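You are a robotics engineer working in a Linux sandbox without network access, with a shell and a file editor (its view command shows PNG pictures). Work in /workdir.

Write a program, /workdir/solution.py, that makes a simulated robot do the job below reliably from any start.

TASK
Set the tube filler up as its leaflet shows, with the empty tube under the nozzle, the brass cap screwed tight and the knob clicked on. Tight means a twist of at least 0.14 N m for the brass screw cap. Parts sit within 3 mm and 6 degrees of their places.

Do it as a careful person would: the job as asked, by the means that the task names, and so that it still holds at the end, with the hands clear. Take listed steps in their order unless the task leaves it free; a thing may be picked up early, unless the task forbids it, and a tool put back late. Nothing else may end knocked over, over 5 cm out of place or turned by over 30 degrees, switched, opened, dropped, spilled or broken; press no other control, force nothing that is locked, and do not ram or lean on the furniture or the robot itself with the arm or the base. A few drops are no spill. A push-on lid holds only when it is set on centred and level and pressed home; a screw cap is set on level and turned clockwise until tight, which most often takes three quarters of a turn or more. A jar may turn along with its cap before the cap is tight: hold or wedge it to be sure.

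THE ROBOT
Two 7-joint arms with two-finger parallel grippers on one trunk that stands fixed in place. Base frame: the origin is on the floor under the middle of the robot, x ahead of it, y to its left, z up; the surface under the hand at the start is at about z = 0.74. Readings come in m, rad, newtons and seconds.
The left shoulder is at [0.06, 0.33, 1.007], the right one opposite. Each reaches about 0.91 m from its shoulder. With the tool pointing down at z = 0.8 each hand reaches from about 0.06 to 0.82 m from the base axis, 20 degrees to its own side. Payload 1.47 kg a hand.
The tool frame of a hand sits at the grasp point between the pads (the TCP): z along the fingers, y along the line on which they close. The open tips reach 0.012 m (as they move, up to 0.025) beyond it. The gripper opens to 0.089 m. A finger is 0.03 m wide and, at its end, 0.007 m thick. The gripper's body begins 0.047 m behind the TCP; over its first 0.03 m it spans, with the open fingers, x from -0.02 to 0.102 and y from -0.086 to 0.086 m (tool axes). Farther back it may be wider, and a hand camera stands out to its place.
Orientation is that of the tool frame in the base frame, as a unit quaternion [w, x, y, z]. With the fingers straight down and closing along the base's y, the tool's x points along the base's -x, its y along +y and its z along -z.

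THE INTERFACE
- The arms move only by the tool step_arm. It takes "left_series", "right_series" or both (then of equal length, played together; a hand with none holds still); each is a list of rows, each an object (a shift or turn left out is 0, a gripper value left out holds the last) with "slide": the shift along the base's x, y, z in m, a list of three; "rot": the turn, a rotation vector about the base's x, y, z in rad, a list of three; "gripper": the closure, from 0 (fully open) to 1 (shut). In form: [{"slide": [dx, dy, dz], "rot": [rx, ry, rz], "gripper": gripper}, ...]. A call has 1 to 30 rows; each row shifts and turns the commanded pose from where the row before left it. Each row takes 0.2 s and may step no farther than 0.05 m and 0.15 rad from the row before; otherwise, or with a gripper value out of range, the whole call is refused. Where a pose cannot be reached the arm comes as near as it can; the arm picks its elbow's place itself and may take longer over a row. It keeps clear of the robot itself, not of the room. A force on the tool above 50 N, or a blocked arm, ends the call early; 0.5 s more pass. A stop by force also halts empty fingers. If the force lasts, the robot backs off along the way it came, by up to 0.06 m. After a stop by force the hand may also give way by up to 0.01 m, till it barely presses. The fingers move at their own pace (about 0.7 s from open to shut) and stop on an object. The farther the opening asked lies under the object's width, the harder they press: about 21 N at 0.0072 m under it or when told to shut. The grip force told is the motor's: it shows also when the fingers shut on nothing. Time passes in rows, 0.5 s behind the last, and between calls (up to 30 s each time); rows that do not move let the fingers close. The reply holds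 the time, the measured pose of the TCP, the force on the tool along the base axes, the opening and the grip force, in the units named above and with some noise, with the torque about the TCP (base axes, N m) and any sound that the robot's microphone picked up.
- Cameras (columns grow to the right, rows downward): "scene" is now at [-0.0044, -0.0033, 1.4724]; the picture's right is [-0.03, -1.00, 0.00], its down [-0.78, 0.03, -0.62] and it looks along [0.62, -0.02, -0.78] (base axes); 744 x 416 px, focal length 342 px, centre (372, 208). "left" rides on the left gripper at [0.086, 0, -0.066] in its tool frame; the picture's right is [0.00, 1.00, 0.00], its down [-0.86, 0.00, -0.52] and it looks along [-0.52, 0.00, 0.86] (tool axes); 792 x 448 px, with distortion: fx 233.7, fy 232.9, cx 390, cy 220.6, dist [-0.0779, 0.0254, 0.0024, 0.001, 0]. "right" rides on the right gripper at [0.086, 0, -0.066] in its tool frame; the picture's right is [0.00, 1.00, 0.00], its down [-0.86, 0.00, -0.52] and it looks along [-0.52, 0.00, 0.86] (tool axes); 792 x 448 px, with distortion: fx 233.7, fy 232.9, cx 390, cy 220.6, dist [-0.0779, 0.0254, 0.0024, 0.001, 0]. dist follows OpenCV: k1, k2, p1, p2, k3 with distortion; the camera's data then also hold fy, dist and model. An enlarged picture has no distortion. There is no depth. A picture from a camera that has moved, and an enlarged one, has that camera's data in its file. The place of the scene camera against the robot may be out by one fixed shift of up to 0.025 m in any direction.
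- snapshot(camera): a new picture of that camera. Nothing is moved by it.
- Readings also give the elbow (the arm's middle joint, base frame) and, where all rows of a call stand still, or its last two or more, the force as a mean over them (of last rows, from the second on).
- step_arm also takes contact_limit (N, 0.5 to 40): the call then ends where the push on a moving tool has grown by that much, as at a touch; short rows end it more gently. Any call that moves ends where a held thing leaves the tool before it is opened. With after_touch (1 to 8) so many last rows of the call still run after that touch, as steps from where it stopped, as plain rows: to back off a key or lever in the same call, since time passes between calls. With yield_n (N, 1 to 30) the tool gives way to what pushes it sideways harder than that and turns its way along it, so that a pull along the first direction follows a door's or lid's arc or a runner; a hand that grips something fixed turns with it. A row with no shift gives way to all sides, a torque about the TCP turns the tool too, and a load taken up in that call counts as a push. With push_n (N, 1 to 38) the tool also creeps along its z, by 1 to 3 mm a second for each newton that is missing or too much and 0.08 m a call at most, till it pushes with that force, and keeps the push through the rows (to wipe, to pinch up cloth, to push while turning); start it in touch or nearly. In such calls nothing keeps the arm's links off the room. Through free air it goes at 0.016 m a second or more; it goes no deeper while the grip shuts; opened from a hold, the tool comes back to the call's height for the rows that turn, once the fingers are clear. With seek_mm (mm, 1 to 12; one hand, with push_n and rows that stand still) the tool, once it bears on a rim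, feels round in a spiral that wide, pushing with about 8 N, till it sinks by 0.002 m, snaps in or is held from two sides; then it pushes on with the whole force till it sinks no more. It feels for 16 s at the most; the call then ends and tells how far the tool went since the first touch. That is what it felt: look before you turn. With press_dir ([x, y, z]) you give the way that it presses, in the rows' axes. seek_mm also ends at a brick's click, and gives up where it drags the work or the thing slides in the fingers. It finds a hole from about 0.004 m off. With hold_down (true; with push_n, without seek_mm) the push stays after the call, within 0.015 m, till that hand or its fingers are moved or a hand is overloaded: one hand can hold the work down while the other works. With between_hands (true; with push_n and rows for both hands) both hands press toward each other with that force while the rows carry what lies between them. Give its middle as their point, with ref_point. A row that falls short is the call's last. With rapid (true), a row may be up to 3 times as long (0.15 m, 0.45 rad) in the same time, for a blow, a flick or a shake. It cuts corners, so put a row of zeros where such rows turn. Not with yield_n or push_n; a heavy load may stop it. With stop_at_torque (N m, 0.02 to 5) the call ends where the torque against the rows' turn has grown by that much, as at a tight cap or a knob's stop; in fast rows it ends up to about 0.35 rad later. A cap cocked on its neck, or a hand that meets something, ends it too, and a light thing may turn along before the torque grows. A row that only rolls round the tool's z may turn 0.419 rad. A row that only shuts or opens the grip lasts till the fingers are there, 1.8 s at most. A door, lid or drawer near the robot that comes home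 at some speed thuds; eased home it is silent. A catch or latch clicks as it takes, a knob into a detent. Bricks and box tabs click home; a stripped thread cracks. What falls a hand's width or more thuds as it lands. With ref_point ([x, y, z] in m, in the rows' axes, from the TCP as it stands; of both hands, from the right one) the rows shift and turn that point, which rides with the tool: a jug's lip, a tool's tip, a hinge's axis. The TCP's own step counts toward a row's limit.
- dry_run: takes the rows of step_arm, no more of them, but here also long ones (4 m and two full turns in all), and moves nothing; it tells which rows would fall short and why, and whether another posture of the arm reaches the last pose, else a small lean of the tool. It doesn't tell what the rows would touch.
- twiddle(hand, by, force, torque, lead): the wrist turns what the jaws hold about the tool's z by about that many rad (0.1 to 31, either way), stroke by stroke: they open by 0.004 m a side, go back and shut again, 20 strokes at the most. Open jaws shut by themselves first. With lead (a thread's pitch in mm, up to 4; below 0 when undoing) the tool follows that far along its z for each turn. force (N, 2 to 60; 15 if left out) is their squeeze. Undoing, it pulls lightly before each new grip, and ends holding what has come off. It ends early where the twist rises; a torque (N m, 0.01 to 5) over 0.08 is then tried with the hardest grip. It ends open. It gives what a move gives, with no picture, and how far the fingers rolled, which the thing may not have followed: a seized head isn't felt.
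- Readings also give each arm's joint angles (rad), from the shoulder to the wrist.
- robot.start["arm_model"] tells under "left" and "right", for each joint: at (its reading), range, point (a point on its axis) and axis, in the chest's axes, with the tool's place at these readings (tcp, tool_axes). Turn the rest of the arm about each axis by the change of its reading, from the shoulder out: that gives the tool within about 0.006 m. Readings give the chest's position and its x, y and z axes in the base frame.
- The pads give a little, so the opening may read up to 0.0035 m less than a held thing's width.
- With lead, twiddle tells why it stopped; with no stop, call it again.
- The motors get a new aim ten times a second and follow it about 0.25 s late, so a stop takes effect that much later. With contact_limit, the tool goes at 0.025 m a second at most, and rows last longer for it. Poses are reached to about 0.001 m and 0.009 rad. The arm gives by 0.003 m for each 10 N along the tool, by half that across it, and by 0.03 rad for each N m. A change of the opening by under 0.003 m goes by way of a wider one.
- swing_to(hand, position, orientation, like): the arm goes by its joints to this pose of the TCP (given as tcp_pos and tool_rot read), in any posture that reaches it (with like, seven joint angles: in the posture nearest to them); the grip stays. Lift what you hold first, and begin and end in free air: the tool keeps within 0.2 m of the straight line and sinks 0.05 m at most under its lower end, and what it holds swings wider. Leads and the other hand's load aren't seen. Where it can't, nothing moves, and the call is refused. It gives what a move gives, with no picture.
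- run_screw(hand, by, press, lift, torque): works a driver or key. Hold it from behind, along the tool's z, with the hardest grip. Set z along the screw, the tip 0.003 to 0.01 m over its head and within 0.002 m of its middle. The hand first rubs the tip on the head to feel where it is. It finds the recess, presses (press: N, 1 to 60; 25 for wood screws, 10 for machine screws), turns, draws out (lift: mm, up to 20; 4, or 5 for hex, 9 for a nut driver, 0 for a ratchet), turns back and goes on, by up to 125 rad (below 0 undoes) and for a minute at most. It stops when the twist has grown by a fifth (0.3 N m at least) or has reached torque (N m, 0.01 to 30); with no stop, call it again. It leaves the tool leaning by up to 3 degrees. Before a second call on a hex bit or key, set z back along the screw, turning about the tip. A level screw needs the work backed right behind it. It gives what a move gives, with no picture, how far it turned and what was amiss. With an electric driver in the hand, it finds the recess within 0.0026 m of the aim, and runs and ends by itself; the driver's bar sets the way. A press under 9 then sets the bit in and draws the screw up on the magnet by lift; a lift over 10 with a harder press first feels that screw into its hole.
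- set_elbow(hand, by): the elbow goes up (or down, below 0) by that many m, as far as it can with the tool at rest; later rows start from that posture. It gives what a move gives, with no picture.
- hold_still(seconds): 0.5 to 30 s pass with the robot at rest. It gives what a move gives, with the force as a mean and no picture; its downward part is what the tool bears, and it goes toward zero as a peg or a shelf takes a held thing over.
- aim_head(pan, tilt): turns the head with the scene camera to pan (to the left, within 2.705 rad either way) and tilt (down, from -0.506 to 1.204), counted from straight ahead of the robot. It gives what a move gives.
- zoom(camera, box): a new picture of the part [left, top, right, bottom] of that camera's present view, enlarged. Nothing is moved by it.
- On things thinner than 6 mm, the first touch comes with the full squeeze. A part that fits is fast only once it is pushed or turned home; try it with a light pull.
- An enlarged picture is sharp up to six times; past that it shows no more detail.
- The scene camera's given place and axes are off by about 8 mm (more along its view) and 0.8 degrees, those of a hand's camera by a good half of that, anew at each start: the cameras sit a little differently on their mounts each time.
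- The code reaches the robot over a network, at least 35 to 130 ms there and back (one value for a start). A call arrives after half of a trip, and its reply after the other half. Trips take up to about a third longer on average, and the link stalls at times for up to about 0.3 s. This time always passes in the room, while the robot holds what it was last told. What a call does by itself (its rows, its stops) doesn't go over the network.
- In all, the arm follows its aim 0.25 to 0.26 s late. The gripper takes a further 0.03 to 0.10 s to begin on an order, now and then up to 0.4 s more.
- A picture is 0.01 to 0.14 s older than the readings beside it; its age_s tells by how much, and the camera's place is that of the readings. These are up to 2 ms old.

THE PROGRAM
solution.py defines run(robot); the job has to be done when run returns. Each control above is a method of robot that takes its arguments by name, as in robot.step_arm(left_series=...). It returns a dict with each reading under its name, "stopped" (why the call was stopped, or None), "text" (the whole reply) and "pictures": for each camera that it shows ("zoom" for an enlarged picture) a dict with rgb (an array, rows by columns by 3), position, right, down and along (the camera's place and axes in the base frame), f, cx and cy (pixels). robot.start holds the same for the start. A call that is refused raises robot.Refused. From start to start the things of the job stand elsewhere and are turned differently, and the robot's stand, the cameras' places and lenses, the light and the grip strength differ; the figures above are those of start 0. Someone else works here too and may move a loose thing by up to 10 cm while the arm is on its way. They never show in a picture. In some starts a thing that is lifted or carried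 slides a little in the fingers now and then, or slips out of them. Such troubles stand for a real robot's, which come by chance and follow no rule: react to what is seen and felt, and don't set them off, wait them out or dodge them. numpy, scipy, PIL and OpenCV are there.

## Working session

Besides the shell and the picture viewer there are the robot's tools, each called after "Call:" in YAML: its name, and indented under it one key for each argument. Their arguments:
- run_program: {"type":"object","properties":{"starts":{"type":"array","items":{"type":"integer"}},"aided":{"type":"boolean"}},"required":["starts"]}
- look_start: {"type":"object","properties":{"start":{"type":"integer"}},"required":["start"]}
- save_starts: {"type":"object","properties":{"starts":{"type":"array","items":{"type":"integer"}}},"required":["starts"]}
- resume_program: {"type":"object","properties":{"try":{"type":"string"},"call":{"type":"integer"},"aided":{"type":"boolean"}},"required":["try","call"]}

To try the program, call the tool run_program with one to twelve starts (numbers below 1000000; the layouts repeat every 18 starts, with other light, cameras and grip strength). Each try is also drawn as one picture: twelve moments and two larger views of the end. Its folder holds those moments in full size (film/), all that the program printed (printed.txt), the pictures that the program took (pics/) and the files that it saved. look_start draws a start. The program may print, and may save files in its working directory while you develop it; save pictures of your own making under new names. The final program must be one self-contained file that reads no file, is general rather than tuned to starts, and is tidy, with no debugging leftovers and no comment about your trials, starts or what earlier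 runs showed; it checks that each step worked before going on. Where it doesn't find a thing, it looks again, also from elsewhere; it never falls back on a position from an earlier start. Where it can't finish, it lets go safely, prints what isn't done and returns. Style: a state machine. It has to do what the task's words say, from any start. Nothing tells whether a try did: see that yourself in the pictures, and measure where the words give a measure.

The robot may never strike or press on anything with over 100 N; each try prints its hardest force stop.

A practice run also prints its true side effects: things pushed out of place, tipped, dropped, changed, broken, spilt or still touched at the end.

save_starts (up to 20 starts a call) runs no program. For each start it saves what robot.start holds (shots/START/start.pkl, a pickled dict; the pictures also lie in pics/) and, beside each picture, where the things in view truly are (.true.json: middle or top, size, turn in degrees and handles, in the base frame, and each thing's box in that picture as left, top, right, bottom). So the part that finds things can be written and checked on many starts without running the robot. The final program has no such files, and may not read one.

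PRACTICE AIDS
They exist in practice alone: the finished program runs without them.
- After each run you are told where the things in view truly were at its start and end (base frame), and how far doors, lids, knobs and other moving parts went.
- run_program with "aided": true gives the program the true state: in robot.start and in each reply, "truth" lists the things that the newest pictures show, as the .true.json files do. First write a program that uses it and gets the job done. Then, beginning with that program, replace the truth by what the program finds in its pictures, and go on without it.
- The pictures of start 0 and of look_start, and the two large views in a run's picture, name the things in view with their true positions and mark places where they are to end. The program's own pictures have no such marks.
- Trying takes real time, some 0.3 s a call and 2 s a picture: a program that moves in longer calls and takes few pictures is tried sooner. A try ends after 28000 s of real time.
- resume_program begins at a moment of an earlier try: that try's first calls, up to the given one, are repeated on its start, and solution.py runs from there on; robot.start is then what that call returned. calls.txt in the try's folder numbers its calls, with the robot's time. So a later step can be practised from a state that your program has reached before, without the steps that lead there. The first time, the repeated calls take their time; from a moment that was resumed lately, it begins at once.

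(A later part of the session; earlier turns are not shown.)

```bash
cd /workdir && cat dev/trace.py && ls runs/013_start3 | head -50 && grep -v '^      #' runs/013_start3/log.txt
```

```text
# ================= development tracing (not part of the final program)
import pickle, time, traceback, functools
LOG=open('log.txt','w'); np.set_printoptions(precision=2,suppress=True,linewidth=220)
JOB=[None]; VIEWS=[]
def log(*a): print(*a,file=LOG,flush=True)
def ps(p): return 'None' if p is None else f"{p[0]*1000} tilt {np.degrees(tilt_of(p)):.1f} az {np.degrees(np.arctan2(p[1][1,2],p[1][0,2]) if np.sin(tilt_of(p))>.1 else yaw_of(p[1])):.0f}"
_call=Body.call; NC=[0]
def call(self,name,**k):
    NC[0]+=1
    try: return _call(self,name,**k)
    finally:
        r=self.readings
        if name not in('zoom','snapshot'):
            hs=[h for h in SIDE if h+'_series' in k or k.get('hand')==h]
            extra=[l[:90] for l in r['text'].split('\n') if not l.startswith(('left','right','chest','head ','clock'))]
            opts={a:b for a,b in k.items() if a in('contact_limit','push_n','seek_mm','by')}
            for h in hs: log(f"      #{NC[0]} {r['clock']} {name} {h[0]} n{len(k.get(h+'_series',[]))}",opts or '',np.array(r[h+'_tcp_pos'])*1000,'F',r[h+'_ft_force'],'gap',r[h+'_finger_gap'],r[h+'_grasp_force'],'q',np.round(self.joints(h)[2:],1),extra or '')
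Body.call=call
_look=Body.look
def look(self,camera,*a,**k):
    v=_look(self,camera,*a,**k); flush(); VIEWS.append([v,camera,[],len(VIEWS),STATE[0],NC[0]]); return v
Body.look=look
STATE=['']
def flush():
    if VIEWS and VIEWS[-1][0] is not None:
        v,cam,items,n,state,nc=VIEWS[-1]; j=JOB[0]; img=v.rgb.copy()
        for th,pose in items or list(j.room.where.items()):
            p,t,seen=outline(v,th,pose,48,j.room.blockers(th))
            for u in np.round(v.project(p[seen])).astype(int): img[u[1],u[0]]=(0,255,0)
        name=f"v{n:03d}_{state}_{j.part.name.split()[-1] if j.part else ''}"
        cv2.putText(img,name,(5,15),0,.5,(255,255,0)); cv2.imwrite(name+'.jpg',img[...,::-1],[1,92])
        pickle.dump(dict(rgb=v.rgb,f=v.f,cx=v.centre[0]+.5,cy=v.centre[1]+.5,pose=(v.eye,v.R),camera=cam,call=nc,tool=v.blockers[0][1] if v.blockers else None,gap=j.body.gap(cam) if v.blockers else None,
            where={t.name:p for t,p in j.room.where.items()},items=[(t.name,p) for t,p in items]),open(name+'.pkl','wb'))
        VIEWS[-1][0]=None
_score=score
def traced(name,after=None):
    f=getattr(Job,name)
    @functools.wraps(f)
    def g(self,*a,**k):
        JOB[0]=self
        if not after:
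            STATE[0]=name; log(f"== {name} {self.part and self.part.name} #{NC[0]} t={self.body.readings['clock']} cpu={time.process_time():.0f}")
            pickle.dump({k:v for k,v in dump(self).items()},open(f'state_{NC[0]:04d}_{name}.pkl','wb'))
        try: r=f(self,*a,**k)
        except Trouble as t:
            if not after: log('!! TROUBLE',t)
            raise
        if after: after(self,r,*a)
        return r
    setattr(Job,name,g)
def dump(j):
    N=lambda t: t and t.name
    return dict(where={t.name:p for t,p in j.room.where.items()},table=j.room.table,clutter=j.room.clutter.astype(np.float32),mounts=j.body.mounts,cal=j.calibrations,fitted=[t.name for t in j.fitted],fallen=[t.name for t in j.fallen],
        tight=j.cap_tight,part=N(j.part),grasp=j.grasp and dict(j.grasp.__dict__),goal=j.goal,carried={h:p.name for h,p in j.body.carried.items()})
for n in 'find_base calibrate choose survey look_for examine take carry insert press_on release accept put_aside tighten recover give_up finish'.split(): traced(n)
def a_rec(j,r,view,bel):
    if r: VIEWS[-1][2].append((j.part,r))
    log('   recognise',f'v{len(VIEWS)-1}',r and round(_score(view,j.part,r,j.room.blockers(j.part)),2),ps(r),'believed',ps(bel))
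traced('recognise',a_rec)
def a_sight(j,r):
    v=VIEWS[-1][0]; p=compose(j.body.pose(j.grasp.hand),j.grasp.held); VIEWS[-1][2]+=[(j.part,p)]+[(t,shifted(j.room.where[t],r)) for t in [BASE]+j.fitted]
    log('   sight',f'v{len(VIEWS)-1}',round(_score(v,j.part,p,j.room.blockers()),2),'held',j.grasp.held[0]*1000,'pose',ps(p),'stack',r*1000)
traced('sight',a_sight)
traced('lower',lambda j,r: log('   lower',r,'height %.1f'%(j.height()*1000),(compose(j.body.pose(j.grasp.hand),j.grasp.held)[0]-j.goal[0])[:2]*1000))
traced('locate',lambda j,r,v,things: things and log('   locate',{t.name.split()[-1]:(j.room.where[t][0]*1000).round().tolist()+[round(_score(v,t,j.room.where[t]),2)] if t in j.room.where else None for t in things}))
traced('spot',lambda j,r,v,*a: log('   spot',f'v{len(VIEWS)-1}',r,r and (ps(j.room.where[j.part]),_score(v,j.part,j.room.where[j.part],j.room.blockers(j.part)))))
traced('calibrate_hand',lambda j,r,h: log('   calibrated',h,r*1000,j.body.mounts[h]*1000))
def a_in(j,r,p):
    if STATE[0]=='release':
        VIEWS[-1][2].append((j.part,p)); log('   placed',f'v{len(VIEWS)-1}',r,round(_score(VIEWS[-1][0],j.part,p,j.room.blockers(j.part)),2),(p[0]-j.room.seat(j.part)[0])*1000,'tilt %.1f'%np.degrees(tilt_of(p)))
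traced('in_place',a_in)
def a_reach(j,r,part,g,*a):
    log('   reached',part.name,g.hand,'kind',g.kind,'lean %.2f'%angle_between(g.tool[1][:,2],-UP),'yaw %.2f'%yaw_of(g.tool[1]@DOWN),'merit %.1f'%g.merit,ps(j.room.where[part]),VIEWS[-1][0] and round(_score(VIEWS[-1][0],part,j.room.where[part],j.room.blockers(part)),2),'held',g.held[0]*1000)
traced('reach_round',a_reach)
def run(robot):
    j=Job(robot); JOB[0]=j
    try: j.run()
    except Exception: log(traceback.format_exc()); print(traceback.format_exc()[-600:])
    flush(); log('END',j.body.readings['clock'],time.process_time(),{t.name:ps(p) for t,p in j.room.where.items() if t is CAP})
calls.txt
film
film.png
log.txt
pics
printed.txt
solution.py
state_0000_find_base.pkl
state_0006_calibrate.pkl
state_0040_choose.pkl
state_0040_survey.pkl
state_0041_examine.pkl
state_0046_take.pkl
state_0055_carry.pkl
state_0060_insert.pkl
state_0065_release.pkl
state_0069_accept.pkl
state_0071_choose.pkl
state_0071_survey.pkl
state_0072_examine.pkl
state_0077_take.pkl
state_0086_carry.pkl
state_0091_insert.pkl
state_0095_release.pkl
state_0099_accept.pkl
state_0101_choose.pkl
state_0101_survey.pkl
state_0102_examine.pkl
state_0107_take.pkl
state_0115_carry.pkl
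state_0120_insert.pkl
state_0125_release.pkl
state_0129_accept.pkl
state_0131_choose.pkl
state_0131_survey.pkl
state_0132_examine.pkl
state_0137_take.pkl
state_0148_carry.pkl
state_0153_insert.pkl
state_0163_release.pkl
state_0167_accept.pkl
state_0170_choose.pkl
state_0170_survey.pkl
state_0171_examine.pkl
state_0176_take.pkl
state_0184_carry.pkl
state_0189_insert.pkl
state_0194_release.pkl
state_0198_accept.pkl
state_0201_choose.pkl
== find_base None #0 t=0.0 cpu=0
   locate {'rack': [555.0, 275.0, 740.0, 0.64], 'socket': [583.0, 395.0, 740.0, 0.86], 'tube': [555.0, 307.0, 744.0, 0.26], 'yoke': [651.0, 283.0, 752.0, 0.82], 'nozzle': [543.0, 195.0, 740.0, 0.61], 'barrel': [702.0, -114.0, 740.0, 0.74], 'piston': [735.0, 49.0, 740.0, 0.59], 'cap': [420.0, 161.0, 740.0, 0.89], 'knob': [581.0, -36.0, 740.0, 0.8]}
== calibrate None #6 t=10.9 cpu=10
   calibrated left [583.82 100.44 740.63  -6.25] [ 2.97 -3.66  2.6  -5.11 -4.94  5.26]
   calibrated right [583.92 100.28 739.17   0.98] [ 2.73 -4.07 -6.23  5.16 -0.14 -1.02]
   locate {'rack': [538.0, 273.0, 740.0, 0.64], 'socket': [566.0, 393.0, 740.0, 0.87], 'tube': [539.0, 305.0, 744.0, 0.26], 'yoke': [635.0, 280.0, 752.0, 0.82], 'nozzle': [526.0, 192.0, 740.0, 0.62], 'barrel': [685.0, -117.0, 740.0, 0.75], 'piston': [718.0, 46.0, 740.0, 0.62], 'cap': [404.0, 158.0, 740.0, 0.89], 'knob': [564.0, -39.0, 740.0, 0.8]}
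== choose None #40 t=89.7 cpu=23
== survey tube socket #40 t=89.7 cpu=23
== examine tube socket #41 t=89.7 cpu=23
   recognise v9 0.81 [565.6  390.08 739.9 ] tilt 0.0 az -0 believed [566.49 392.52 739.9 ] tilt 0.0 az 0
== take tube socket #46 t=106.4 cpu=24
   reached tube socket left kind () lean 0.00 yaw 1.83 merit 14.8 [565.5  390.02 739.9 ] tilt 0.0 az -0 0.65 held [ 0.   0.  42.7]
== carry tube socket #55 t=120.8 cpu=24
   sight v11 0.71 held [ 0.1   0.06 42.07] pose [585.    97.1  776.53] tilt 0.4 az -30 stack [0.44 0.2  0.  ]
== insert tube socket #60 t=129.3 cpu=24
   lower True height 0.7 [ 0.09 -0.56]
== release tube socket #65 t=135.2 cpu=24
   placed v12 True 0.57 [-0.09 -0.33  1.02] tilt 0.1
== accept tube socket #69 t=139.7 cpu=24
== choose tube socket #71 t=147.5 cpu=24
== survey empty tube #71 t=147.5 cpu=24
== examine empty tube #72 t=147.5 cpu=25
   recognise v14 0.81 [538.6  301.56 743.9 ] tilt 0.0 az -0 believed [538.73 304.56 743.9 ] tilt 0.0 az -0
== take empty tube #77 t=158.4 cpu=25
   reached empty tube left kind () lean 0.00 yaw -1.83 merit 14.9 [538.35 300.6  743.9 ] tilt 0.0 az -0 0.79 held [ 0.    0.   73.92]
== carry empty tube #86 t=173.1 cpu=26
   sight v16 0.63 held [ 0.02 -0.02 74.34] pose [584.93  99.84 811.26] tilt 0.7 az -16 stack [-0.15 -0.36  0.  ]
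== insert empty tube #91 t=180.6 cpu=26
   lower True height -1.2 [ 0.47 -2.02]
== release empty tube #95 t=187.8 cpu=26
   placed v17 True 0.82 [ 0.36 -1.15 -0.5 ] tilt 0.4
== accept empty tube #99 t=192.2 cpu=26
== choose empty tube #101 t=200.6 cpu=26
== survey yoke #101 t=200.6 cpu=26
== examine yoke #102 t=200.6 cpu=26
   recognise v19 0.81 [633.99 278.88 751.9 ] tilt 0.0 az -0 believed [634.72 280.1  751.9 ] tilt 0.0 az -0
== take yoke #107 t=210.2 cpu=27
   reached yoke left kind () lean 0.00 yaw 1.57 merit 14.6 [633.93 278.86 751.9 ] tilt 0.0 az -0 0.85 held [ 0.    0.   17.12]
== carry yoke #115 t=223.7 cpu=27
   sight v21 0.75 held [-0.19  0.12 16.49] pose [585.42 100.39 875.81] tilt 0.2 az -0 stack [-0.38  0.06  0.  ]
== insert yoke #120 t=230.0 cpu=27
   lower True height -0.1 [-0.27 -0.03]
== release yoke #125 t=236.4 cpu=27
   placed v22 True 0.8 [-0.35 -0.66  0.03] tilt 0.1
== accept yoke #129 t=240.9 cpu=27
== choose yoke #131 t=248.0 cpu=27
== survey brass nozzle #131 t=248.0 cpu=27
== examine brass nozzle #132 t=248.0 cpu=27
   recognise v24 0.69 [529.57 204.91 742.51] tilt 25.5 az -91 believed [526.33 192.05 739.9 ] tilt 0.0 az 0
== take brass nozzle #137 t=261.3 cpu=38
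   reached brass nozzle left kind ('left', np.float64(-0.59), np.float64(0.01), 0, 0) lean 0.15 yaw -1.58 merit 17.6 [529.4  205.4  742.51] tilt 25.5 az -91 0.6 held [16.24 -0.   36.58]
== carry brass nozzle #148 t=287.7 cpu=38
   sight v26 0.76 held [17.28  0.34 36.51] pose [583.31 101.51 870.54] tilt 0.4 az -91 stack [ 0.26 -0.51  0.  ]
== insert brass nozzle #153 t=294.3 cpu=39
   sight v27 0.74 held [16.34  0.22 37.16] pose [584.47  98.57 838.53] tilt 1.8 az -91 stack [ 0.19 -0.6   0.  ]
   lower False height 8.6 [ 0.34 -1.28]
   lower True height 0.8 [-0.18  0.32]
== release brass nozzle #163 t=308.5 cpu=39
   placed v28 True 0.7 [ 0.11 -0.23  0.83] tilt 0.4
== accept brass nozzle #167 t=312.9 cpu=39
== choose brass nozzle #170 t=322.9 cpu=39
== survey steel barrel #170 t=322.9 cpu=39
== examine steel barrel #171 t=322.9 cpu=39
   recognise v30 0.6 [ 686.46 -113.96  739.9 ] tilt 0.0 az -0 believed [ 685.23 -116.64  739.9 ] tilt 0.0 az 0
== take steel barrel #176 t=334.0 cpu=40
   reached steel barrel right kind () lean 0.00 yaw -1.31 merit 14.4 [ 686.27 -113.12  739.9 ] tilt 0.0 az -0 0.79 held [ 0.   0.  47.4]
== carry steel barrel #184 t=347.6 cpu=40
   sight v32 0.76 held [-0.75 -0.06 48.11] pose [585.04  98.37 885.89] tilt 0.4 az 15 stack [-0.19  0.   -0.  ]
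== insert steel barrel #189 t=354.7 cpu=41
   lower True height -0.6 [0.9  1.18]
== release steel barrel #194 t=361.4 cpu=41
   placed v33 True 0.53 [0.66 1.16 0.11] tilt 0.0
== accept steel barrel #198 t=365.9 cpu=41
== choose steel barrel #201 t=374.5 cpu=41
== survey piston #201 t=374.5 cpu=41
== examine piston #202 t=374.5 cpu=41
   recognise v35 0.77 [717.43  46.56 739.9 ] tilt 0.0 az -0 believed [718.23  45.97 739.9 ] tilt 0.0 az 0
== take piston #208 t=390.6 cpu=45
   reached piston left kind () lean 0.15 yaw -2.88 merit 11.7 [717.2   46.74 739.9 ] tilt 0.0 az -0 0.75 held [-10.46   0.    81.28]
== carry piston #216 t=404.0 cpu=45
   sight v37 0.64 held [-10.92   0.3   81.27] pose [582.08 100.12 938.81] tilt 0.2 az -0 stack [ 0.5  -0.43 -0.  ]
== insert piston #221 t=410.6 cpu=45
   lower True height 0.4 [ 0.8 -0.8]
== release piston #228 t=421.4 cpu=45
   placed v38 True 0.56 [ 0.4  -0.63  0.32] tilt 0.2
== accept piston #232 t=425.9 cpu=46
== choose piston #233 t=431.6 cpu=46
== survey brass screw cap #233 t=431.6 cpu=46
== examine brass screw cap #234 t=431.6 cpu=46
   recognise v40 0.67 [406.44 157.88 739.9 ] tilt 0.0 az -0 believed [403.62 158.38 739.9 ] tilt 0.0 az 0
== take brass screw cap #239 t=441.2 cpu=47
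!! TROUBLE the brass screw cap is not between the fingers
== recover brass screw cap #243 t=448.4 cpu=47
== choose brass screw cap #247 t=458.3 cpu=47
== survey brass screw cap #247 t=458.3 cpu=47
   locate {'cap': [376.0, 252.0, 740.0, 0.9]}
== examine brass screw cap #248 t=458.3 cpu=47
   recognise v43 0.77 [378.52 249.51 739.9 ] tilt 0.0 az -0 believed [376.03 251.86 739.9 ] tilt 0.0 az 0
== take brass screw cap #253 t=469.6 cpu=49
   reached brass screw cap left kind () lean 0.00 yaw -2.10 merit 13.5 [378.07 249.66 739.9 ] tilt 0.0 az -0 0.56 held [ 0.   0.  24.5]
== carry brass screw cap #262 t=489.0 cpu=49
   sight v45 0.75 held [ 0.59 -0.06 23.91] pose [583.79 102.02 968.89] tilt 0.2 az -31 stack [ 0.57 -0.61  0.  ]
== insert brass screw cap #267 t=499.9 cpu=50
   lower True height 0.9 [0.66 0.24]
== release brass screw cap #274 t=510.1 cpu=50
   placed v46 True 0.76 [ 0.47 -0.61  1.04] tilt 0.1
== accept brass screw cap #278 t=514.5 cpu=50
== choose brass screw cap #281 t=522.1 cpu=50
== tighten brass screw cap #281 t=522.1 cpu=50
   reached steel barrel right kind () lean 1.47 yaw 1.31 merit -29.0 [583.87 100.36 861.9 ] tilt 0.0 az -0 0.0 held [29.82 -0.   11.99]
   reached brass screw cap left kind () lean 0.00 yaw 1.31 merit 14.8 [584.13 101.67 918.6 ] tilt 0.0 az -0 0.42 held [ 0.   0.  24.5]
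== choose brass screw cap #313 t=665.7 cpu=51
== survey palm knob #313 t=665.7 cpu=51
== examine palm knob #314 t=665.7 cpu=51
   recognise v50 0.82 [567.01 -37.97 739.9 ] tilt 0.0 az -0 believed [563.97 -39.07 739.9 ] tilt 0.0 az 0
== take palm knob #320 t=678.6 cpu=52
   reached palm knob left kind () lean 0.00 yaw 1.04 merit 14.5 [567.22 -37.8  739.9 ] tilt 0.0 az -0 0.64 held [ 0.    0.   29.83]
== carry palm knob #327 t=691.9 cpu=52
   sight v52 0.71 held [ 0.45  0.01 29.35] pose [582.23  99.25 970.76] tilt 0.2 az 29 stack [-0.06  0.14  0.  ]
== insert palm knob #332 t=698.9 cpu=53
   lower True height 0.5 [0.37 0.21]
== press_on palm knob #337 t=705.4 cpu=53
== release palm knob #337 t=705.4 cpu=53
   placed v53 True 0.81 [-0.51  0.17  0.7 ] tilt 0.0
== accept palm knob #341 t=709.9 cpu=53
== choose palm knob #343 t=716.4 cpu=53
== finish None #343 t=716.4 cpu=53
END 716.4 53.075200743 {'brass screw cap': '[583.76  99.64 914.75] tilt 0.0 az -0'}
```

View /workdir/start0/pics/000_scene.png

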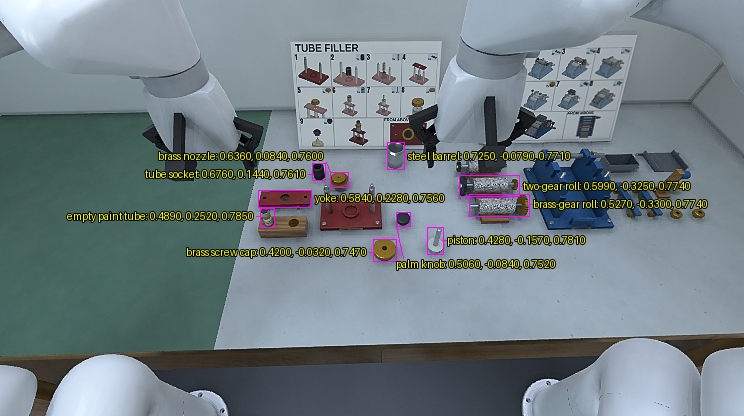

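View /workdir/runs/013_start3/film.png

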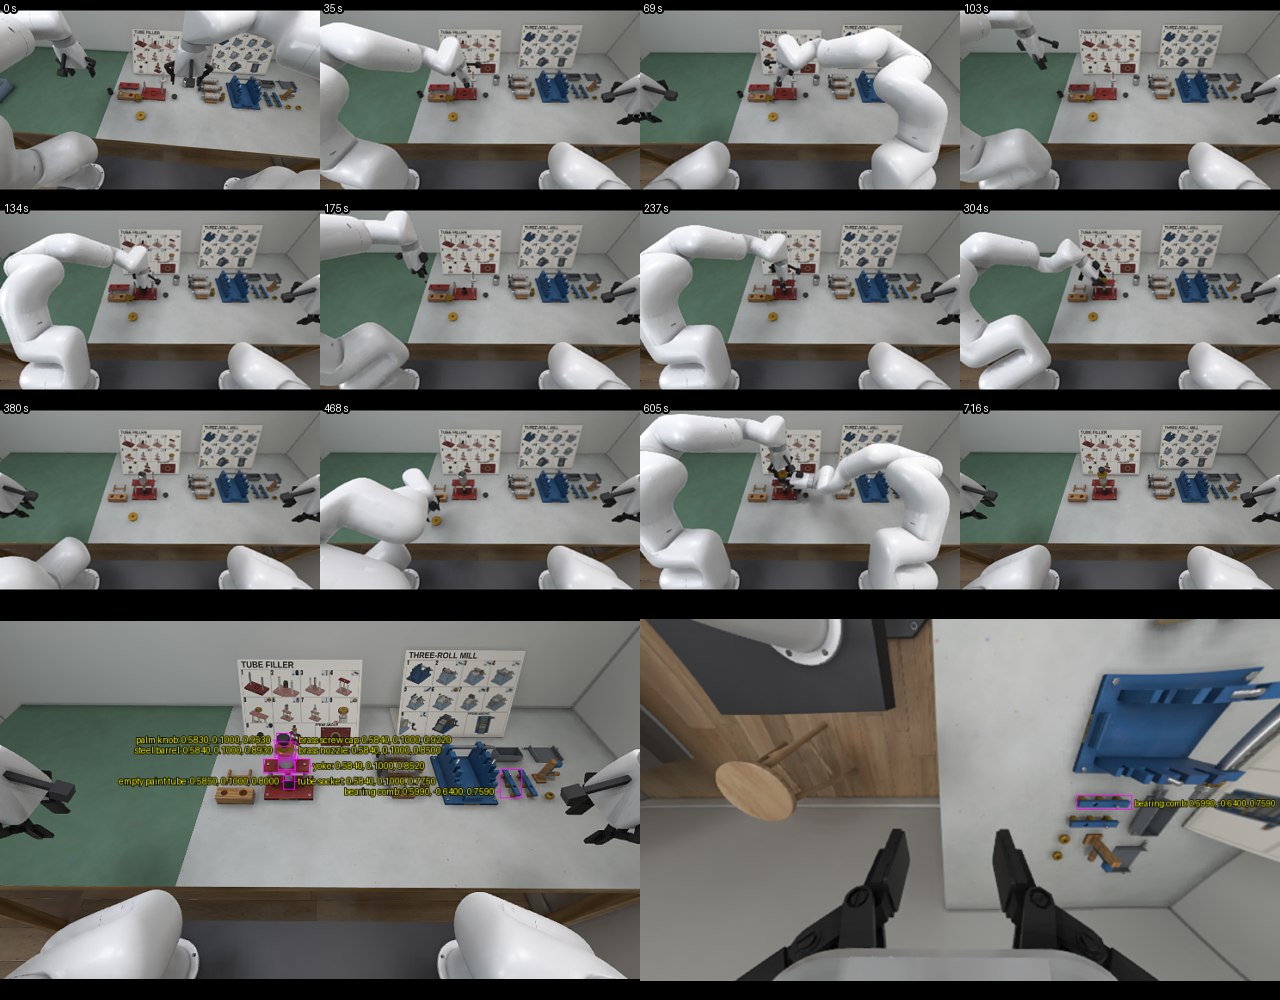

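```bash
cd /workdir && sed -n '/== tighten/,/== choose/p' runs/013_start3/log.txt | cut -c1-260; cat runs/013_start3/printed.txt
```

```text
== tighten brass screw cap #281 t=522.1 cpu=50
      #282 523.7 step_arm r n1  [ 279.9 -518.9 1018.7] F [0.4, -0.3, 0.0] gap 0.0644 0.1 q [-0.2  2.5 -0.1  1.3 -2.2] 
      #283 530.4 step_arm r n30  [ 539.2 -100.1 1041. ] F [0.4, 0.3, 0.3] gap 0.0644 0.2 q [ 0.2  2.2  1.4  1.1 -0.1] 
      #284 533.4 step_arm r n12  [ 569.1   44.1 1017.8] F [-0.1, -0.6, -0.6] gap 0.0644 0.0 q [0.4 2.1 1.9 1.  0.7] 
      #285 535.1 step_arm r n6  [568.3  42.9 918.2] F [0.5, 1.1, 0.5] gap 0.0644 0.0 q [0.4 2.1 2.  1.  0.5] 
      #286 537.9 step_arm r n11 {'contact_limit': 4} [576.4  73.6 902.9] F [0.1, -0.5, 1.1] gap 0.0644 0.0 q [0.4 2.  2.  1.  0.4] 
      #287 540.1 step_arm r n8 {'contact_limit': 4} [582.   90.8 891.7] F [-0.3, -0.1, 0.9] gap 0.0644 0.1 q [0.4 1.9 2.  0.9 0.4] 
      #288 540.9 step_arm r n1 {'contact_limit': 4} [581.8  91.7 893.4] F [0.7, 0.1, -0.2] gap 0.0644 0.0 q [0.4 1.9 2.  0.9 0.4] 
   reached steel barrel right kind () lean 1.47 yaw 1.31 merit -29.0 [583.87 100.36 861.9 ] tilt 0.0 az -0 0.0 held [29.82 -0.   11.99]
      #289 542.4 step_arm r n1  [582.   91.6 893.5] F [-0.9, 0.0, -0.3] gap 0.0455 25.0 q [0.4 1.9 2.  0.9 0.4] 
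      #291 544.5 step_arm l n1  [ 279.7  520.3 1019.9] F [-0.1, 0.3, -0.4] gap 0.0736 0.0 q [-0.   2.5 -0.   1.3 -2.3] 
      #292 550.1 step_arm l n25  [ 583.3   98.  1021.2] F [0.4, 0.3, 0.5] gap 0.0736 0.1 q [ 0.6  1.4 -0.2  1.4 -1.3] 
      #293 550.9 step_arm l n1  [ 583.   102.5 1013.4] F [0.0, -0.1, -0.2] gap 0.0736 0.0 q [ 0.6  1.5 -0.2  1.3 -1.3] 
      #294 554.1 step_arm l n13 {'contact_limit': 4} [585.2 100.4 970.2] F [-0.4, 0.1, 0.3] gap 0.0736 0.0 q [ 0.6  1.6 -0.2  1.2 -1.3] 
      #295 556.5 step_arm l n9 {'contact_limit': 4} [583.9 100.4 943.5] F [0.1, 0.2, -0.6] gap 0.0736 0.1 q [ 0.6  1.6 -0.2  1.2 -1.3] 
      #298 558.5 step_arm l n1 {'contact_limit': 4} [585.  101.5 942.3] F [1.1, 0.2, -0.2] gap 0.0736 0.0 q [ 0.6  1.6 -0.2  1.2 -1.3] 
   reached brass screw cap left kind () lean 0.00 yaw 1.31 merit 14.8 [584.13 101.67 918.6 ] tilt 0.0 az -0 0.42 held [ 0.   0.  24.5]
      #299 586.2 twiddle l n0 {'by': 5.0} [583.9 100.5 941. ] F [0.2, -0.5, -0.2] gap 0.07 0.1 q [ 0.3  1.6 -0.1  1.1 -0.1] ['fingers rolled: 4.992', 'strokes: 4']
      #300 604.7 twiddle l n0 {'by': 5.0} [584.3 100.8 939.1] F [0.0, 0.0, -0.7] gap 0.07 0.1 q [ 0.5  1.6 -0.2  1.2 -1.8] ['fingers rolled: 4.992', 'strokes: 3']
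      #301 628.2 twiddle l n0 {'by': 5.0} [583.2 100.2 938.2] F [0.3, -0.6, -0.3] gap 0.0705 0.1 q [ 0.3  1.6 -0.1  1.1 -0.3] ['fingers rolled: 2.339', 'strokes: 3', 'stopped: the twist at the wrist rose to the torque asked for']
      #302 639.7 twiddle l n0 {'by': 5.0} [583.  100.5 938.3] F [0.1, 1.0, 0.7] gap 0.0705 0.1 q [ 0.3  1.6 -0.1  1.1 -0.4] ['fingers rolled: 0.035', 'strokes: 2', 'stopped: the twist at the wrist rose to the torque asked for']
      #305 643.4 step_arm l n9  [ 583.   100.3 1009.5] F [0.4, 1.1, 0.6] gap 0.0705 0.0 q [ 0.3  1.5 -0.1  1.3 -0.4] 
      #306 644.2 step_arm l n1  [ 581.9  100.3 1018.9] F [0.9, -0.2, -0.2] gap 0.0705 0.1 q [ 0.3  1.5 -0.1  1.4 -0.4] 
      #307 649.6 step_arm l n24  [ 281.5  521.  1020.3] F [-0.3, -0.3, -0.5] gap 0.0705 0.0 q [-0.3  2.5 -0.2  1.4 -2.1] 
      #308 650.8 swing_to l n0  [ 280.   519.9 1020.2] F [-0.5, -0.4, 0.5] gap 0.0705 0.1 q [-0.   2.5 -0.   1.3 -2.3] 
      #309 651.7 step_arm r n1  [581.6  91.9 893.5] F [0.1, -0.6, 0.2] gap 0.0582 0.0 q [0.4 1.9 2.  0.9 0.4] 
      #310 653.9 step_arm r n8  [568.6  42.6 918. ] F [0.5, 0.0, -0.4] gap 0.0582 0.1 q [0.4 2.1 2.  1.  0.5] 
      #311 655.7 step_arm r n6  [ 567.8   43.3 1021.8] F [-1.1, -0.2, -0.4] gap 0.0582 0.0 q [0.4 2.1 1.9 1.  0.7] 
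      #312 662.3 step_arm r n30  [ 444.4 -354.8 1012.1] F [0.3, -0.5, -0.6] gap 0.0582 0.0 q [-0.   2.3  0.6  1.2 -1.3] 
      #313 665.7 step_arm r n14  [ 280.2 -520.2 1018.8] F [-0.7, 0.1, -1.0] gap 0.0582 0.0 q [-0.2  2.5 -0.1  1.3 -2.2] 
== choose brass screw cap #313 t=665.7 cpu=51
take: the brass screw cap is not between the fingers
Done: all parts are fitted, the cap is tight and the knob is clicked on.
```

Call:
run_program:
  starts: [1,2,4,5,6,7,8,9]

```text
start 1: the program ran to its end; ended at 1034 s after 467 calls; force stops 0; side effects: none; picture: runs/014_start1/film.png
truly, at the start (base frame, m): tube socket middle [0.487, 0.11, 0.761], turned -55.0 degrees; empty paint tube middle [0.589, 0.152, 0.785], turned -90.0 degrees; yoke middle [0.684, 0.128, 0.756], turned -90.0 degrees; brass nozzle middle [0.697, -0.081, 0.76], turned -78.0 degrees; steel barrel middle [0.557, -0.21, 0.771], turned 63.0 degrees; piston middle [0.786, -0.065, 0.781], turned 114.0 degrees; brass screw cap middle [0.789, 0.015, 0.747], turned 111.0 degrees; palm knob middle [0.551, -0.022, 0.752], turned -61.0 degrees
truly, at the end (base frame, m): tube socket middle [0.634, -0.05, 0.775], turned 11.0 degrees; empty paint tube middle [0.635, -0.05, 0.8], turned -90.0 degrees; yoke middle [0.634, -0.049, 0.852], turned -90.0 degrees; brass nozzle middle [0.634, -0.049, 0.85], turned -169.0 degrees; steel barrel middle [0.634, -0.048, 0.893], turned 56.0 degrees; piston middle [0.634, -0.049, 0.912], turned 173.0 degrees; brass screw cap middle [0.634, -0.048, 0.921], turned 106.0 degrees; palm knob middle [0.634, -0.049, 0.953], turned -91.0 degrees; brass-gear roll middle [0.627, -0.43, 0.774], turned -90.0 degrees
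carry: the tube socket slipped out of the left hand
carry: the tube socket slipped out of the left hand
insert: the piston does not go into its place
Done: all parts are fitted, the cap is tight and the knob is clicked on.

start 2: the program ran to its end; ended at 1015 s after 455 calls; force stops 0; side effects: none; picture: runs/014_start2/film.png
truly, at the start (base frame, m): tube socket middle [0.729, -0.102, 0.761], turned -151.0 degrees; empty paint tube middle [0.539, 0.202, 0.785], turned -90.0 degrees; yoke middle [0.634, 0.178, 0.756], turned -90.0 degrees; brass nozzle middle [0.377, 0.0, 0.76], turned 47.0 degrees; steel barrel middle [0.635, -0.153, 0.771], turned 179.0 degrees; piston middle [0.459, -0.231, 0.781], turned 167.0 degrees; brass screw cap middle [0.718, -0.014, 0.747], turned 180.0 degrees; palm knob middle [0.585, -0.251, 0.752], turned -24.0 degrees; brass-gear roll middle [0.577, -0.38, 0.774], turned -90.0 degrees; two-gear roll middle [0.649, -0.375, 0.774], turned -90.0 degrees; black-gear roll middle [0.721, -0.372, 0.774], turned -90.0 degrees
truly, at the end (base frame, m): tube socket middle [0.584, 0.001, 0.775], turned -149.0 degrees; empty paint tube middle [0.585, 0.001, 0.8], turned -86.0 degrees; yoke middle [0.583, 0.0, 0.852], turned -90.0 degrees; brass nozzle middle [0.583, 0.001, 0.85], turned 106.0 degrees; steel barrel middle [0.583, 0.001, 0.893], turned 166.0 degrees; piston middle [0.583, 0.001, 0.912], turned -179.0 degrees; brass screw cap middle [0.583, 0.001, 0.921], turned 167.0 degrees; palm knob middle [0.583, 0.001, 0.953], turned -10.0 degrees; brass-gear roll middle [0.577, -0.38, 0.774], turned -90.0 degrees
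take: the empty tube is not between the fingers
take: the yoke slipped out of the left hand
take: the yoke is not between the fingers
examine: there is no way to grasp the yoke
examine: there is no way to grasp the yoke
examine: there is no way to grasp the yoke
examine: there is no way to grasp the yoke
take: the yoke is not between the fingers
Done: all parts are fitted, the cap is tight and the knob is clicked on.

start 4: the program ran to its end; ended at 739 s after 350 calls; force stops 0; side effects: none; picture: runs/014_start4/film.png
truly, at the start (base frame, m): tube socket middle [0.675, -0.051, 0.761], turned -168.0 degrees; empty paint tube middle [0.489, 0.202, 0.785], turned -90.0 degrees; yoke middle [0.584, 0.178, 0.756], turned -90.0 degrees; brass nozzle middle [0.556, 0.301, 0.76], turned 129.0 degrees; steel barrel middle [0.639, 0.048, 0.771], turned -70.0 degrees; piston middle [0.562, -0.164, 0.781], turned -33.0 degrees; brass screw cap middle [0.386, -0.119, 0.747], turned 42.0 degrees; palm knob middle [0.401, 0.035, 0.752], turned 74.0 degrees; brass-gear roll middle [0.527, -0.38, 0.774], turned -90.0 degrees; two-gear roll middle [0.599, -0.375, 0.774], turned -90.0 degrees; black-gear roll middle [0.671, -0.372, 0.774], turned -90.0 degrees
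truly, at the end (base frame, m): tube socket middle [0.534, 0.001, 0.775], turned 13.0 degrees; empty paint tube middle [0.534, 0.001, 0.8], turned -117.0 degrees; yoke middle [0.534, 0.0, 0.852], turned -90.0 degrees; brass nozzle middle [0.534, 0.0, 0.85], turned 142.0 degrees; steel barrel middle [0.534, 0.0, 0.893], turned -80.0 degrees; piston middle [0.533, 0.0, 0.912], turned -29.0 degrees; brass screw cap middle [0.534, 0.0, 0.921], turned 62.0 degrees; palm knob middle [0.533, 0.0, 0.953], turned 44.0 degrees; brass-gear roll middle [0.527, -0.38, 0.774], turned -90.0 degrees; two-gear roll middle [0.599, -0.375, 0.774], turned -90.0 degrees; bearing comb middle [0.549, -0.74, 0.759], turned -90.0 degrees
Done: all parts are fitted, the cap is tight and the knob is clicked on.

start 5: the program ran to its end; ended at 717 s after 335 calls; force stops 0; side effects: none; picture: runs/014_start5/film.png
truly, at the start (base frame, m): tube socket middle [0.441, -0.054, 0.761], turned 140.0 degrees; empty paint tube middle [0.489, 0.202, 0.785], turned -90.0 degrees; yoke middle [0.584, 0.178, 0.756], turned -90.0 degrees; brass nozzle middle [0.686, 0.129, 0.76], turned 64.0 degrees; steel barrel middle [0.653, -0.114, 0.771], turned 170.0 degrees; piston middle [0.368, -0.121, 0.781], turned 91.0 degrees; brass screw cap middle [0.533, -0.179, 0.747], turned 64.0 degrees; palm knob middle [0.436, 0.077, 0.752], turned -81.0 degrees; brass-gear roll middle [0.527, -0.38, 0.774], turned -90.0 degrees
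truly, at the end (base frame, m): tube socket middle [0.534, 0.0, 0.775], turned 141.0 degrees; empty paint tube middle [0.535, 0.0, 0.8], turned -116.0 degrees; yoke middle [0.534, 0.0, 0.852], turned -90.0 degrees; brass nozzle middle [0.534, 0.0, 0.85], turned 64.0 degrees; steel barrel middle [0.534, 0.0, 0.893], turned 167.0 degrees; piston middle [0.534, 0.0, 0.912], turned 106.0 degrees; brass screw cap middle [0.534, 0.0, 0.922], turned 107.0 degrees; palm knob middle [0.534, 0.0, 0.953], turned -111.0 degrees; brass-gear roll middle [0.527, -0.38, 0.774], turned -90.0 degrees; two-gear roll middle [0.599, -0.375, 0.774], turned -90.0 degrees; bearing comb middle [0.549, -0.74, 0.759], turned -90.0 degrees
carry: there is no clear way for the right hand
put_aside: there is no clear way for the right hand
put_aside: there is no clear way for the right hand
put_aside: there is no clear way for the right hand
put_aside: there is no clear way for the right hand
put_aside: there is no clear way for the right hand
put_aside: there is no clear way for the right hand
put_aside: there is no clear way for the right hand
Done: all parts are fitted, the cap is tight and the knob is clicked on.

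start 6: the program ran to its end; ended at 857 s after 393 calls; force stops 0; side effects: none; picture: runs/014_start6/film.png
truly, at the start (base frame, m): tube socket middle [0.724, 0.066, 0.761], turned -47.0 degrees; empty paint tube middle [0.539, 0.152, 0.785], turned -90.0 degrees; yoke middle [0.634, 0.128, 0.756], turned -90.0 degrees; brass nozzle middle [0.42, -0.019, 0.76], turned -166.0 degrees; steel barrel middle [0.42, -0.132, 0.771], turned 119.0 degrees; piston middle [0.639, -0.249, 0.781], turned -172.0 degrees; brass screw cap middle [0.711, -0.069, 0.747], turned 138.0 degrees; palm knob middle [0.495, 0.022, 0.752], turned 80.0 degrees; brass-gear roll middle [0.577, -0.43, 0.774], turned -90.0 degrees
truly, at the end (base frame, m): tube socket middle [0.584, -0.05, 0.775], turned -61.0 degrees; empty paint tube middle [0.584, -0.051, 0.8], turned -90.0 degrees; yoke middle [0.584, -0.05, 0.852], turned -90.0 degrees; brass nozzle middle [0.584, -0.05, 0.85], turned 167.0 degrees; steel barrel middle [0.584, -0.05, 0.893], turned 146.0 degrees; piston middle [0.584, -0.05, 0.912], turned -155.0 degrees; brass screw cap middle [0.584, -0.05, 0.921], turned 137.0 degrees; palm knob middle [0.584, -0.05, 0.953], turned 80.0 degrees; brass-gear roll middle [0.577, -0.43, 0.774], turned -90.0 degrees
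take: the empty tube is not between the fingers
Done: all parts are fitted, the cap is tight and the knob is clicked on.

start 7: the program ran to its end; ended at 1263 s after 626 calls; force stops 0; side effects: none; picture: runs/014_start7/film.png
truly, at the start (base frame, m): tube socket middle [0.413, 0.114, 0.761], turned -170.0 degrees; empty paint tube middle [0.489, 0.202, 0.785], turned -90.0 degrees; yoke middle [0.584, 0.178, 0.756], turned -90.0 degrees; brass nozzle middle [0.626, 0.029, 0.76], turned 140.0 degrees; steel barrel middle [0.542, -0.217, 0.771], turned 46.0 degrees; piston middle [0.445, -0.168, 0.781], turned -85.0 degrees; brass screw cap middle [0.622, -0.091, 0.747], turned -11.0 degrees; palm knob middle [0.373, -0.017, 0.752], turned -125.0 degrees; brass-gear roll middle [0.527, -0.38, 0.774], turned -90.0 degrees; two-gear roll middle [0.599, -0.375, 0.774], turned -90.0 degrees; black-gear roll middle [0.671, -0.372, 0.774], turned -90.0 degrees
truly, at the end (base frame, m): tube socket middle [0.533, 0.0, 0.775], turned 144.0 degrees; empty paint tube middle [0.533, 0.001, 0.8], turned -113.0 degrees; yoke middle [0.534, 0.0, 0.852], turned -90.0 degrees; brass nozzle middle [0.535, 0.0, 0.85], turned -116.0 degrees; steel barrel middle [0.542, -0.217, 0.771], turned 46.0 degrees; piston middle [0.445, -0.168, 0.781], turned -85.0 degrees; brass screw cap middle [0.622, -0.091, 0.747], turned -11.0 degrees; palm knob middle [0.373, -0.017, 0.752], turned -125.0 degrees; brass-gear roll middle [0.527, -0.38, 0.774], turned -90.0 degrees; two-gear roll middle [0.599, -0.375, 0.774], turned -90.0 degrees; bearing comb middle [0.549, -0.74, 0.759], turned -90.0 degrees
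take: the tube socket is not between the fingers
insert: the yoke does not go into its place
put_aside: there is no spot to rest the yoke
put_aside: there is no spot to rest the yoke
put_aside: there is no spot to rest the yoke
put_aside: there is no spot to rest the yoke
put_aside: there is no spot to rest the yoke
put_aside: there is no spot to rest the yoke
put_aside: there is no spot to rest the yoke
insert: the brass nozzle does not go into its place
insert: the brass nozzle does not go into its place
insert: the brass nozzle does not go into its place
insert: the brass nozzle does not go into its place
insert: the brass nozzle does not go into its place
take: the fingers did not close on the brass nozzle
Not done: fitting the brass nozzle, fitting the steel barrel, fitting the piston, fitting the brass screw cap, fitting the palm knob, tightening the cap

start 8: the program ran to its end; ended at 1541 s after 603 calls; force stops 0; side effects: none; picture: runs/014_start8/film.png
truly, at the start (base frame, m): tube socket middle [0.7, 0.242, 0.761], turned 21.0 degrees; empty paint tube middle [0.539, 0.152, 0.785], turned -90.0 degrees; yoke middle [0.634, 0.128, 0.756], turned -90.0 degrees; brass nozzle middle [0.378, -0.107, 0.76], turned 78.0 degrees; steel barrel middle [0.661, -0.285, 0.771], turned -134.0 degrees; piston middle [0.688, -0.086, 0.781], turned -65.0 degrees; brass screw cap middle [0.432, -0.004, 0.747], turned -170.0 degrees; palm knob middle [0.754, -0.115, 0.752], turned -109.0 degrees; brass-gear roll middle [0.577, -0.43, 0.774], turned -90.0 degrees; two-gear roll middle [0.649, -0.425, 0.774], turned -90.0 degrees
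truly, at the end (base frame, m): tube socket middle [0.584, -0.05, 0.775], turned -1.0 degrees; empty paint tube middle [0.584, -0.05, 0.8], turned -89.0 degrees; yoke middle [0.584, -0.049, 0.852], turned -90.0 degrees; brass nozzle middle [0.584, -0.049, 0.85], turned 126.0 degrees; steel barrel middle [0.584, -0.048, 0.893], turned 179.0 degrees; piston middle [0.585, -0.048, 0.912], turned -65.0 degrees; brass screw cap middle [0.584, -0.048, 0.922], turned -88.0 degrees; palm knob middle [0.754, -0.115, 0.752], turned -109.0 degrees; brass-gear roll middle [0.577, -0.43, 0.774], turned -90.0 degrees
tighten: the brass screw cap is not between the fingers
tighten: the brass screw cap is not between the fingers
tighten: the cap did not come tight on its seat
tighten: the cap did not come tight on its seat
tighten: the cap did not come tight on its seat
tighten: the cap did not come tight on its seat
tighten: the cap did not come tight on its seat
tighten: the cap did not come tight on its seat
tighten: the cap did not come tight on its seat
tighten: the cap did not come tight on its seat
Not done: fitting the palm knob, tightening the cap

start 9: the program ran to its end; ended at 877 s after 396 calls; force stops 0; side effects: none; picture: runs/014_start9/film.png
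truly, at the start (base frame, m): tube socket middle [0.611, 0.235, 0.761], turned 87.0 degrees; empty paint tube middle [0.489, 0.152, 0.785], turned -90.0 degrees; yoke middle [0.584, 0.128, 0.756], turned -90.0 degrees; brass nozzle middle [0.677, 0.019, 0.76], turned -51.0 degrees; steel barrel middle [0.45, -0.183, 0.771], turned 7.0 degrees; piston middle [0.659, -0.111, 0.781], turned 2.0 degrees; brass screw cap middle [0.445, 0.005, 0.747], turned -83.0 degrees; palm knob middle [0.355, -0.239, 0.752], turned 30.0 degrees; brass-gear roll middle [0.527, -0.43, 0.774], turned -90.0 degrees; two-gear roll middle [0.599, -0.425, 0.774], turned -90.0 degrees
truly, at the end (base frame, m): tube socket middle [0.534, -0.05, 0.775], turned 68.0 degrees; empty paint tube middle [0.535, -0.05, 0.8], turned -86.0 degrees; yoke middle [0.534, -0.05, 0.852], turned -90.0 degrees; brass nozzle middle [0.535, -0.051, 0.85], turned -46.0 degrees; steel barrel middle [0.535, -0.051, 0.893], turned -12.0 degrees; piston middle [0.535, -0.051, 0.912], turned 12.0 degrees; brass screw cap middle [0.535, -0.051, 0.922], turned -127.0 degrees; palm knob middle [0.535, -0.051, 0.953], turned 74.0 degrees; brass-gear roll middle [0.527, -0.43, 0.774], turned -90.0 degrees; two-gear roll middle [0.599, -0.425, 0.774], turned -90.0 degrees
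carry: the piston slipped out of the right hand
carry: the piston slipped out of the right hand
Done: all parts are fitted, the cap is tight and the knob is clicked on.
```

```bash
cd /workdir && ls -d runs/014* && grep -v '^      #' runs/014_start1/log.txt | cut -c1-230 | sed -n '6,75p'
```

```text
runs/014_start1
runs/014_start2
runs/014_start4
runs/014_start5
runs/014_start6
runs/014_start7
runs/014_start8
runs/014_start9
   locate {'rack': [589.0, 121.0, 740.0, 0.78], 'socket': [487.0, 112.0, 740.0, 0.9], 'tube': [589.0, 153.0, 744.0, 0.21], 'yoke': [685.0, 129.0, 752.0, 0.8], 'nozzle': [696.0, -81.0, 740.0, 0.68], 'barrel': [554.0, -210.0, 740.0,
== choose None #37 t=90.1 cpu=34
== survey tube socket #37 t=90.1 cpu=34
== examine tube socket #38 t=90.1 cpu=34
   recognise v9 0.84 [486.64 109.82 739.55] tilt 0.0 az -0 believed [487.13 111.53 739.55] tilt 0.0 az 0
== take tube socket #43 t=112.8 cpu=35
   reached tube socket left kind () lean 0.00 yaw 1.31 merit 14.9 [486.37 110.06 739.55] tilt 0.0 az -0 0.77 held [ 0.   0.  42.7]
== carry tube socket #51 t=126.5 cpu=36
!! TROUBLE the tube socket slipped out of the left hand
== recover tube socket #54 t=134.5 cpu=36
== choose tube socket #57 t=145.4 cpu=36
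== survey tube socket #57 t=145.4 cpu=36
== look_for tube socket #58 t=145.4 cpu=36
   spot v12 True ('[754.26  54.38 755.55] tilt 90.0 az 34', 0.9029056276346201)
== examine tube socket #59 t=145.4 cpu=39
   recognise v13 0.63 [789.01  78.12 755.55] tilt 90.0 az -145 believed [754.26  54.38 755.55] tilt 90.0 az 34
== take tube socket #64 t=167.3 cpu=55
   reached tube socket left kind ('left', np.float64(-1.57), np.float64(0.002), 0, 0) lean 0.26 yaw -2.53 merit 6.7 [788.65  77.59 755.55] tilt 90.0 az -145 0.79 held [29.  -0.  22.7]
== carry tube socket #76 t=198.7 cpu=55
== put_aside tube socket #76 t=198.7 cpu=55
   sight v15 0.85 held [29.04  0.28 22.85] pose [441.9  145.69 782.8 ] tilt 90.0 az -165 stack [0. 0. 0.]
== examine tube socket #84 t=212.5 cpu=56
   recognise v16 0.7 [441.16 148.45 755.55] tilt 90.0 az -165 believed [441.21 145.78 755.32] tilt 89.9 az -165
== take tube socket #90 t=227.4 cpu=67
   reached tube socket left kind ('left', np.float64(-0.82), np.float64(0.006), 0, 0) lean 0.75 yaw -2.88 merit 2.6 [441.27 148.26 755.55] tilt 90.0 az -165 0.79 held [21.22  0.   38.47]
== carry tube socket #101 t=255.9 cpu=67
!! TROUBLE the tube socket slipped out of the left hand
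== recover tube socket #102 t=258.3 cpu=67
== choose tube socket #107 t=270.3 cpu=67
== survey tube socket #107 t=270.3 cpu=67
== look_for tube socket #108 t=270.3 cpu=67
   spot v19 True ('[365.92 127.84 755.55] tilt 90.0 az 16', 0.8825310821729677)
== examine tube socket #109 t=270.3 cpu=69
   recognise v20 0.71 [406.23 136.95 755.55] tilt 90.0 az -164 believed [365.92 127.84 755.55] tilt 90.0 az 16
== take tube socket #114 t=285.3 cpu=79
   reached tube socket left kind ('left', np.float64(-0.82), np.float64(0.006), 0, 0) lean 0.75 yaw -2.86 merit 2.5 [406.29 137.04 755.55] tilt 90.0 az -164 0.81 held [21.22  0.   38.47]
== carry tube socket #125 t=316.6 cpu=79
   sight v22 0.62 held [19.29  0.17 41.89] pose [639.2  -49.94 774.54] tilt 0.2 az 0 stack [ 0.62 -0.04  0.  ]
== insert tube socket #131 t=329.7 cpu=80
   lower True height 0.3 [-0.2   0.05]
== release tube socket #136 t=335.5 cpu=80
   placed v23 True 0.81 [ 0.6  -0.01  0.03] tilt 0.3
== accept tube socket #140 t=339.9 cpu=80
== choose tube socket #144 t=352.4 cpu=80
== survey empty tube #144 t=352.4 cpu=80
== examine empty tube #145 t=352.4 cpu=80
   recognise v25 0.66 [588.24 150.27 739.55] tilt 0.0 az -0 believed [589.31 153.36 743.55] tilt 0.0 az -0
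== take empty tube #150 t=362.9 cpu=81
   reached empty tube left kind () lean 0.00 yaw -2.09 merit 14.7 [588.24 150.58 739.55] tilt 0.0 az -0 0.4 held [ 0.    0.   73.92]
== carry empty tube #159 t=377.2 cpu=81
   sight v27 0.66 held [ 0.05 -0.2  71.85] pose [633.92 -50.58 814.75] tilt 0.5 az -0 stack [-0.29 -0.39  0.  ]
== insert empty tube #164 t=385.1 cpu=82
   lower True height -2.5 [-0.41 -1.59]
== release empty tube #170 t=394.0 cpu=82
   placed v28 True 0.79 [ 0.61 -0.22 -1.33] tilt 0.5
== accept empty tube #174 t=398.4 cpu=82
== choose empty tube #177 t=408.1 cpu=82
== survey yoke #177 t=408.1 cpu=82
== examine yoke #178 t=408.1 cpu=82
   recognise v30 0.78 [683.64 128.49 751.55] tilt 0.0 az -0 believed [684.71 128.98 751.55] tilt 0.0 az -1
== take yoke #183 t=419.1 cpu=82
   reached yoke left kind () lean 0.00 yaw 1.56 merit 14.3 [683.52 128.05 751.55] tilt 0.0 az -0 0.76 held [ 0.    0.   17.12]
== carry yoke #190 t=431.5 cpu=82
   sight v32 0.77 held [-0.45  0.19 17.78] pose [633.66 -50.3  875.32] tilt 0.1 az -0 stack [-0.44  0.11 -0.  ]
== insert yoke #195 t=438.0 cpu=83
   lower True height -0.8 [0.32 0.1 ]
== release yoke #200 t=444.3 cpu=83
   placed v33 True 0.77 [-0.5  -0.   -0.49] tilt 0.3
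== accept yoke #204 t=448.7 cpu=83
== choose yoke #206 t=457.0 cpu=83
```

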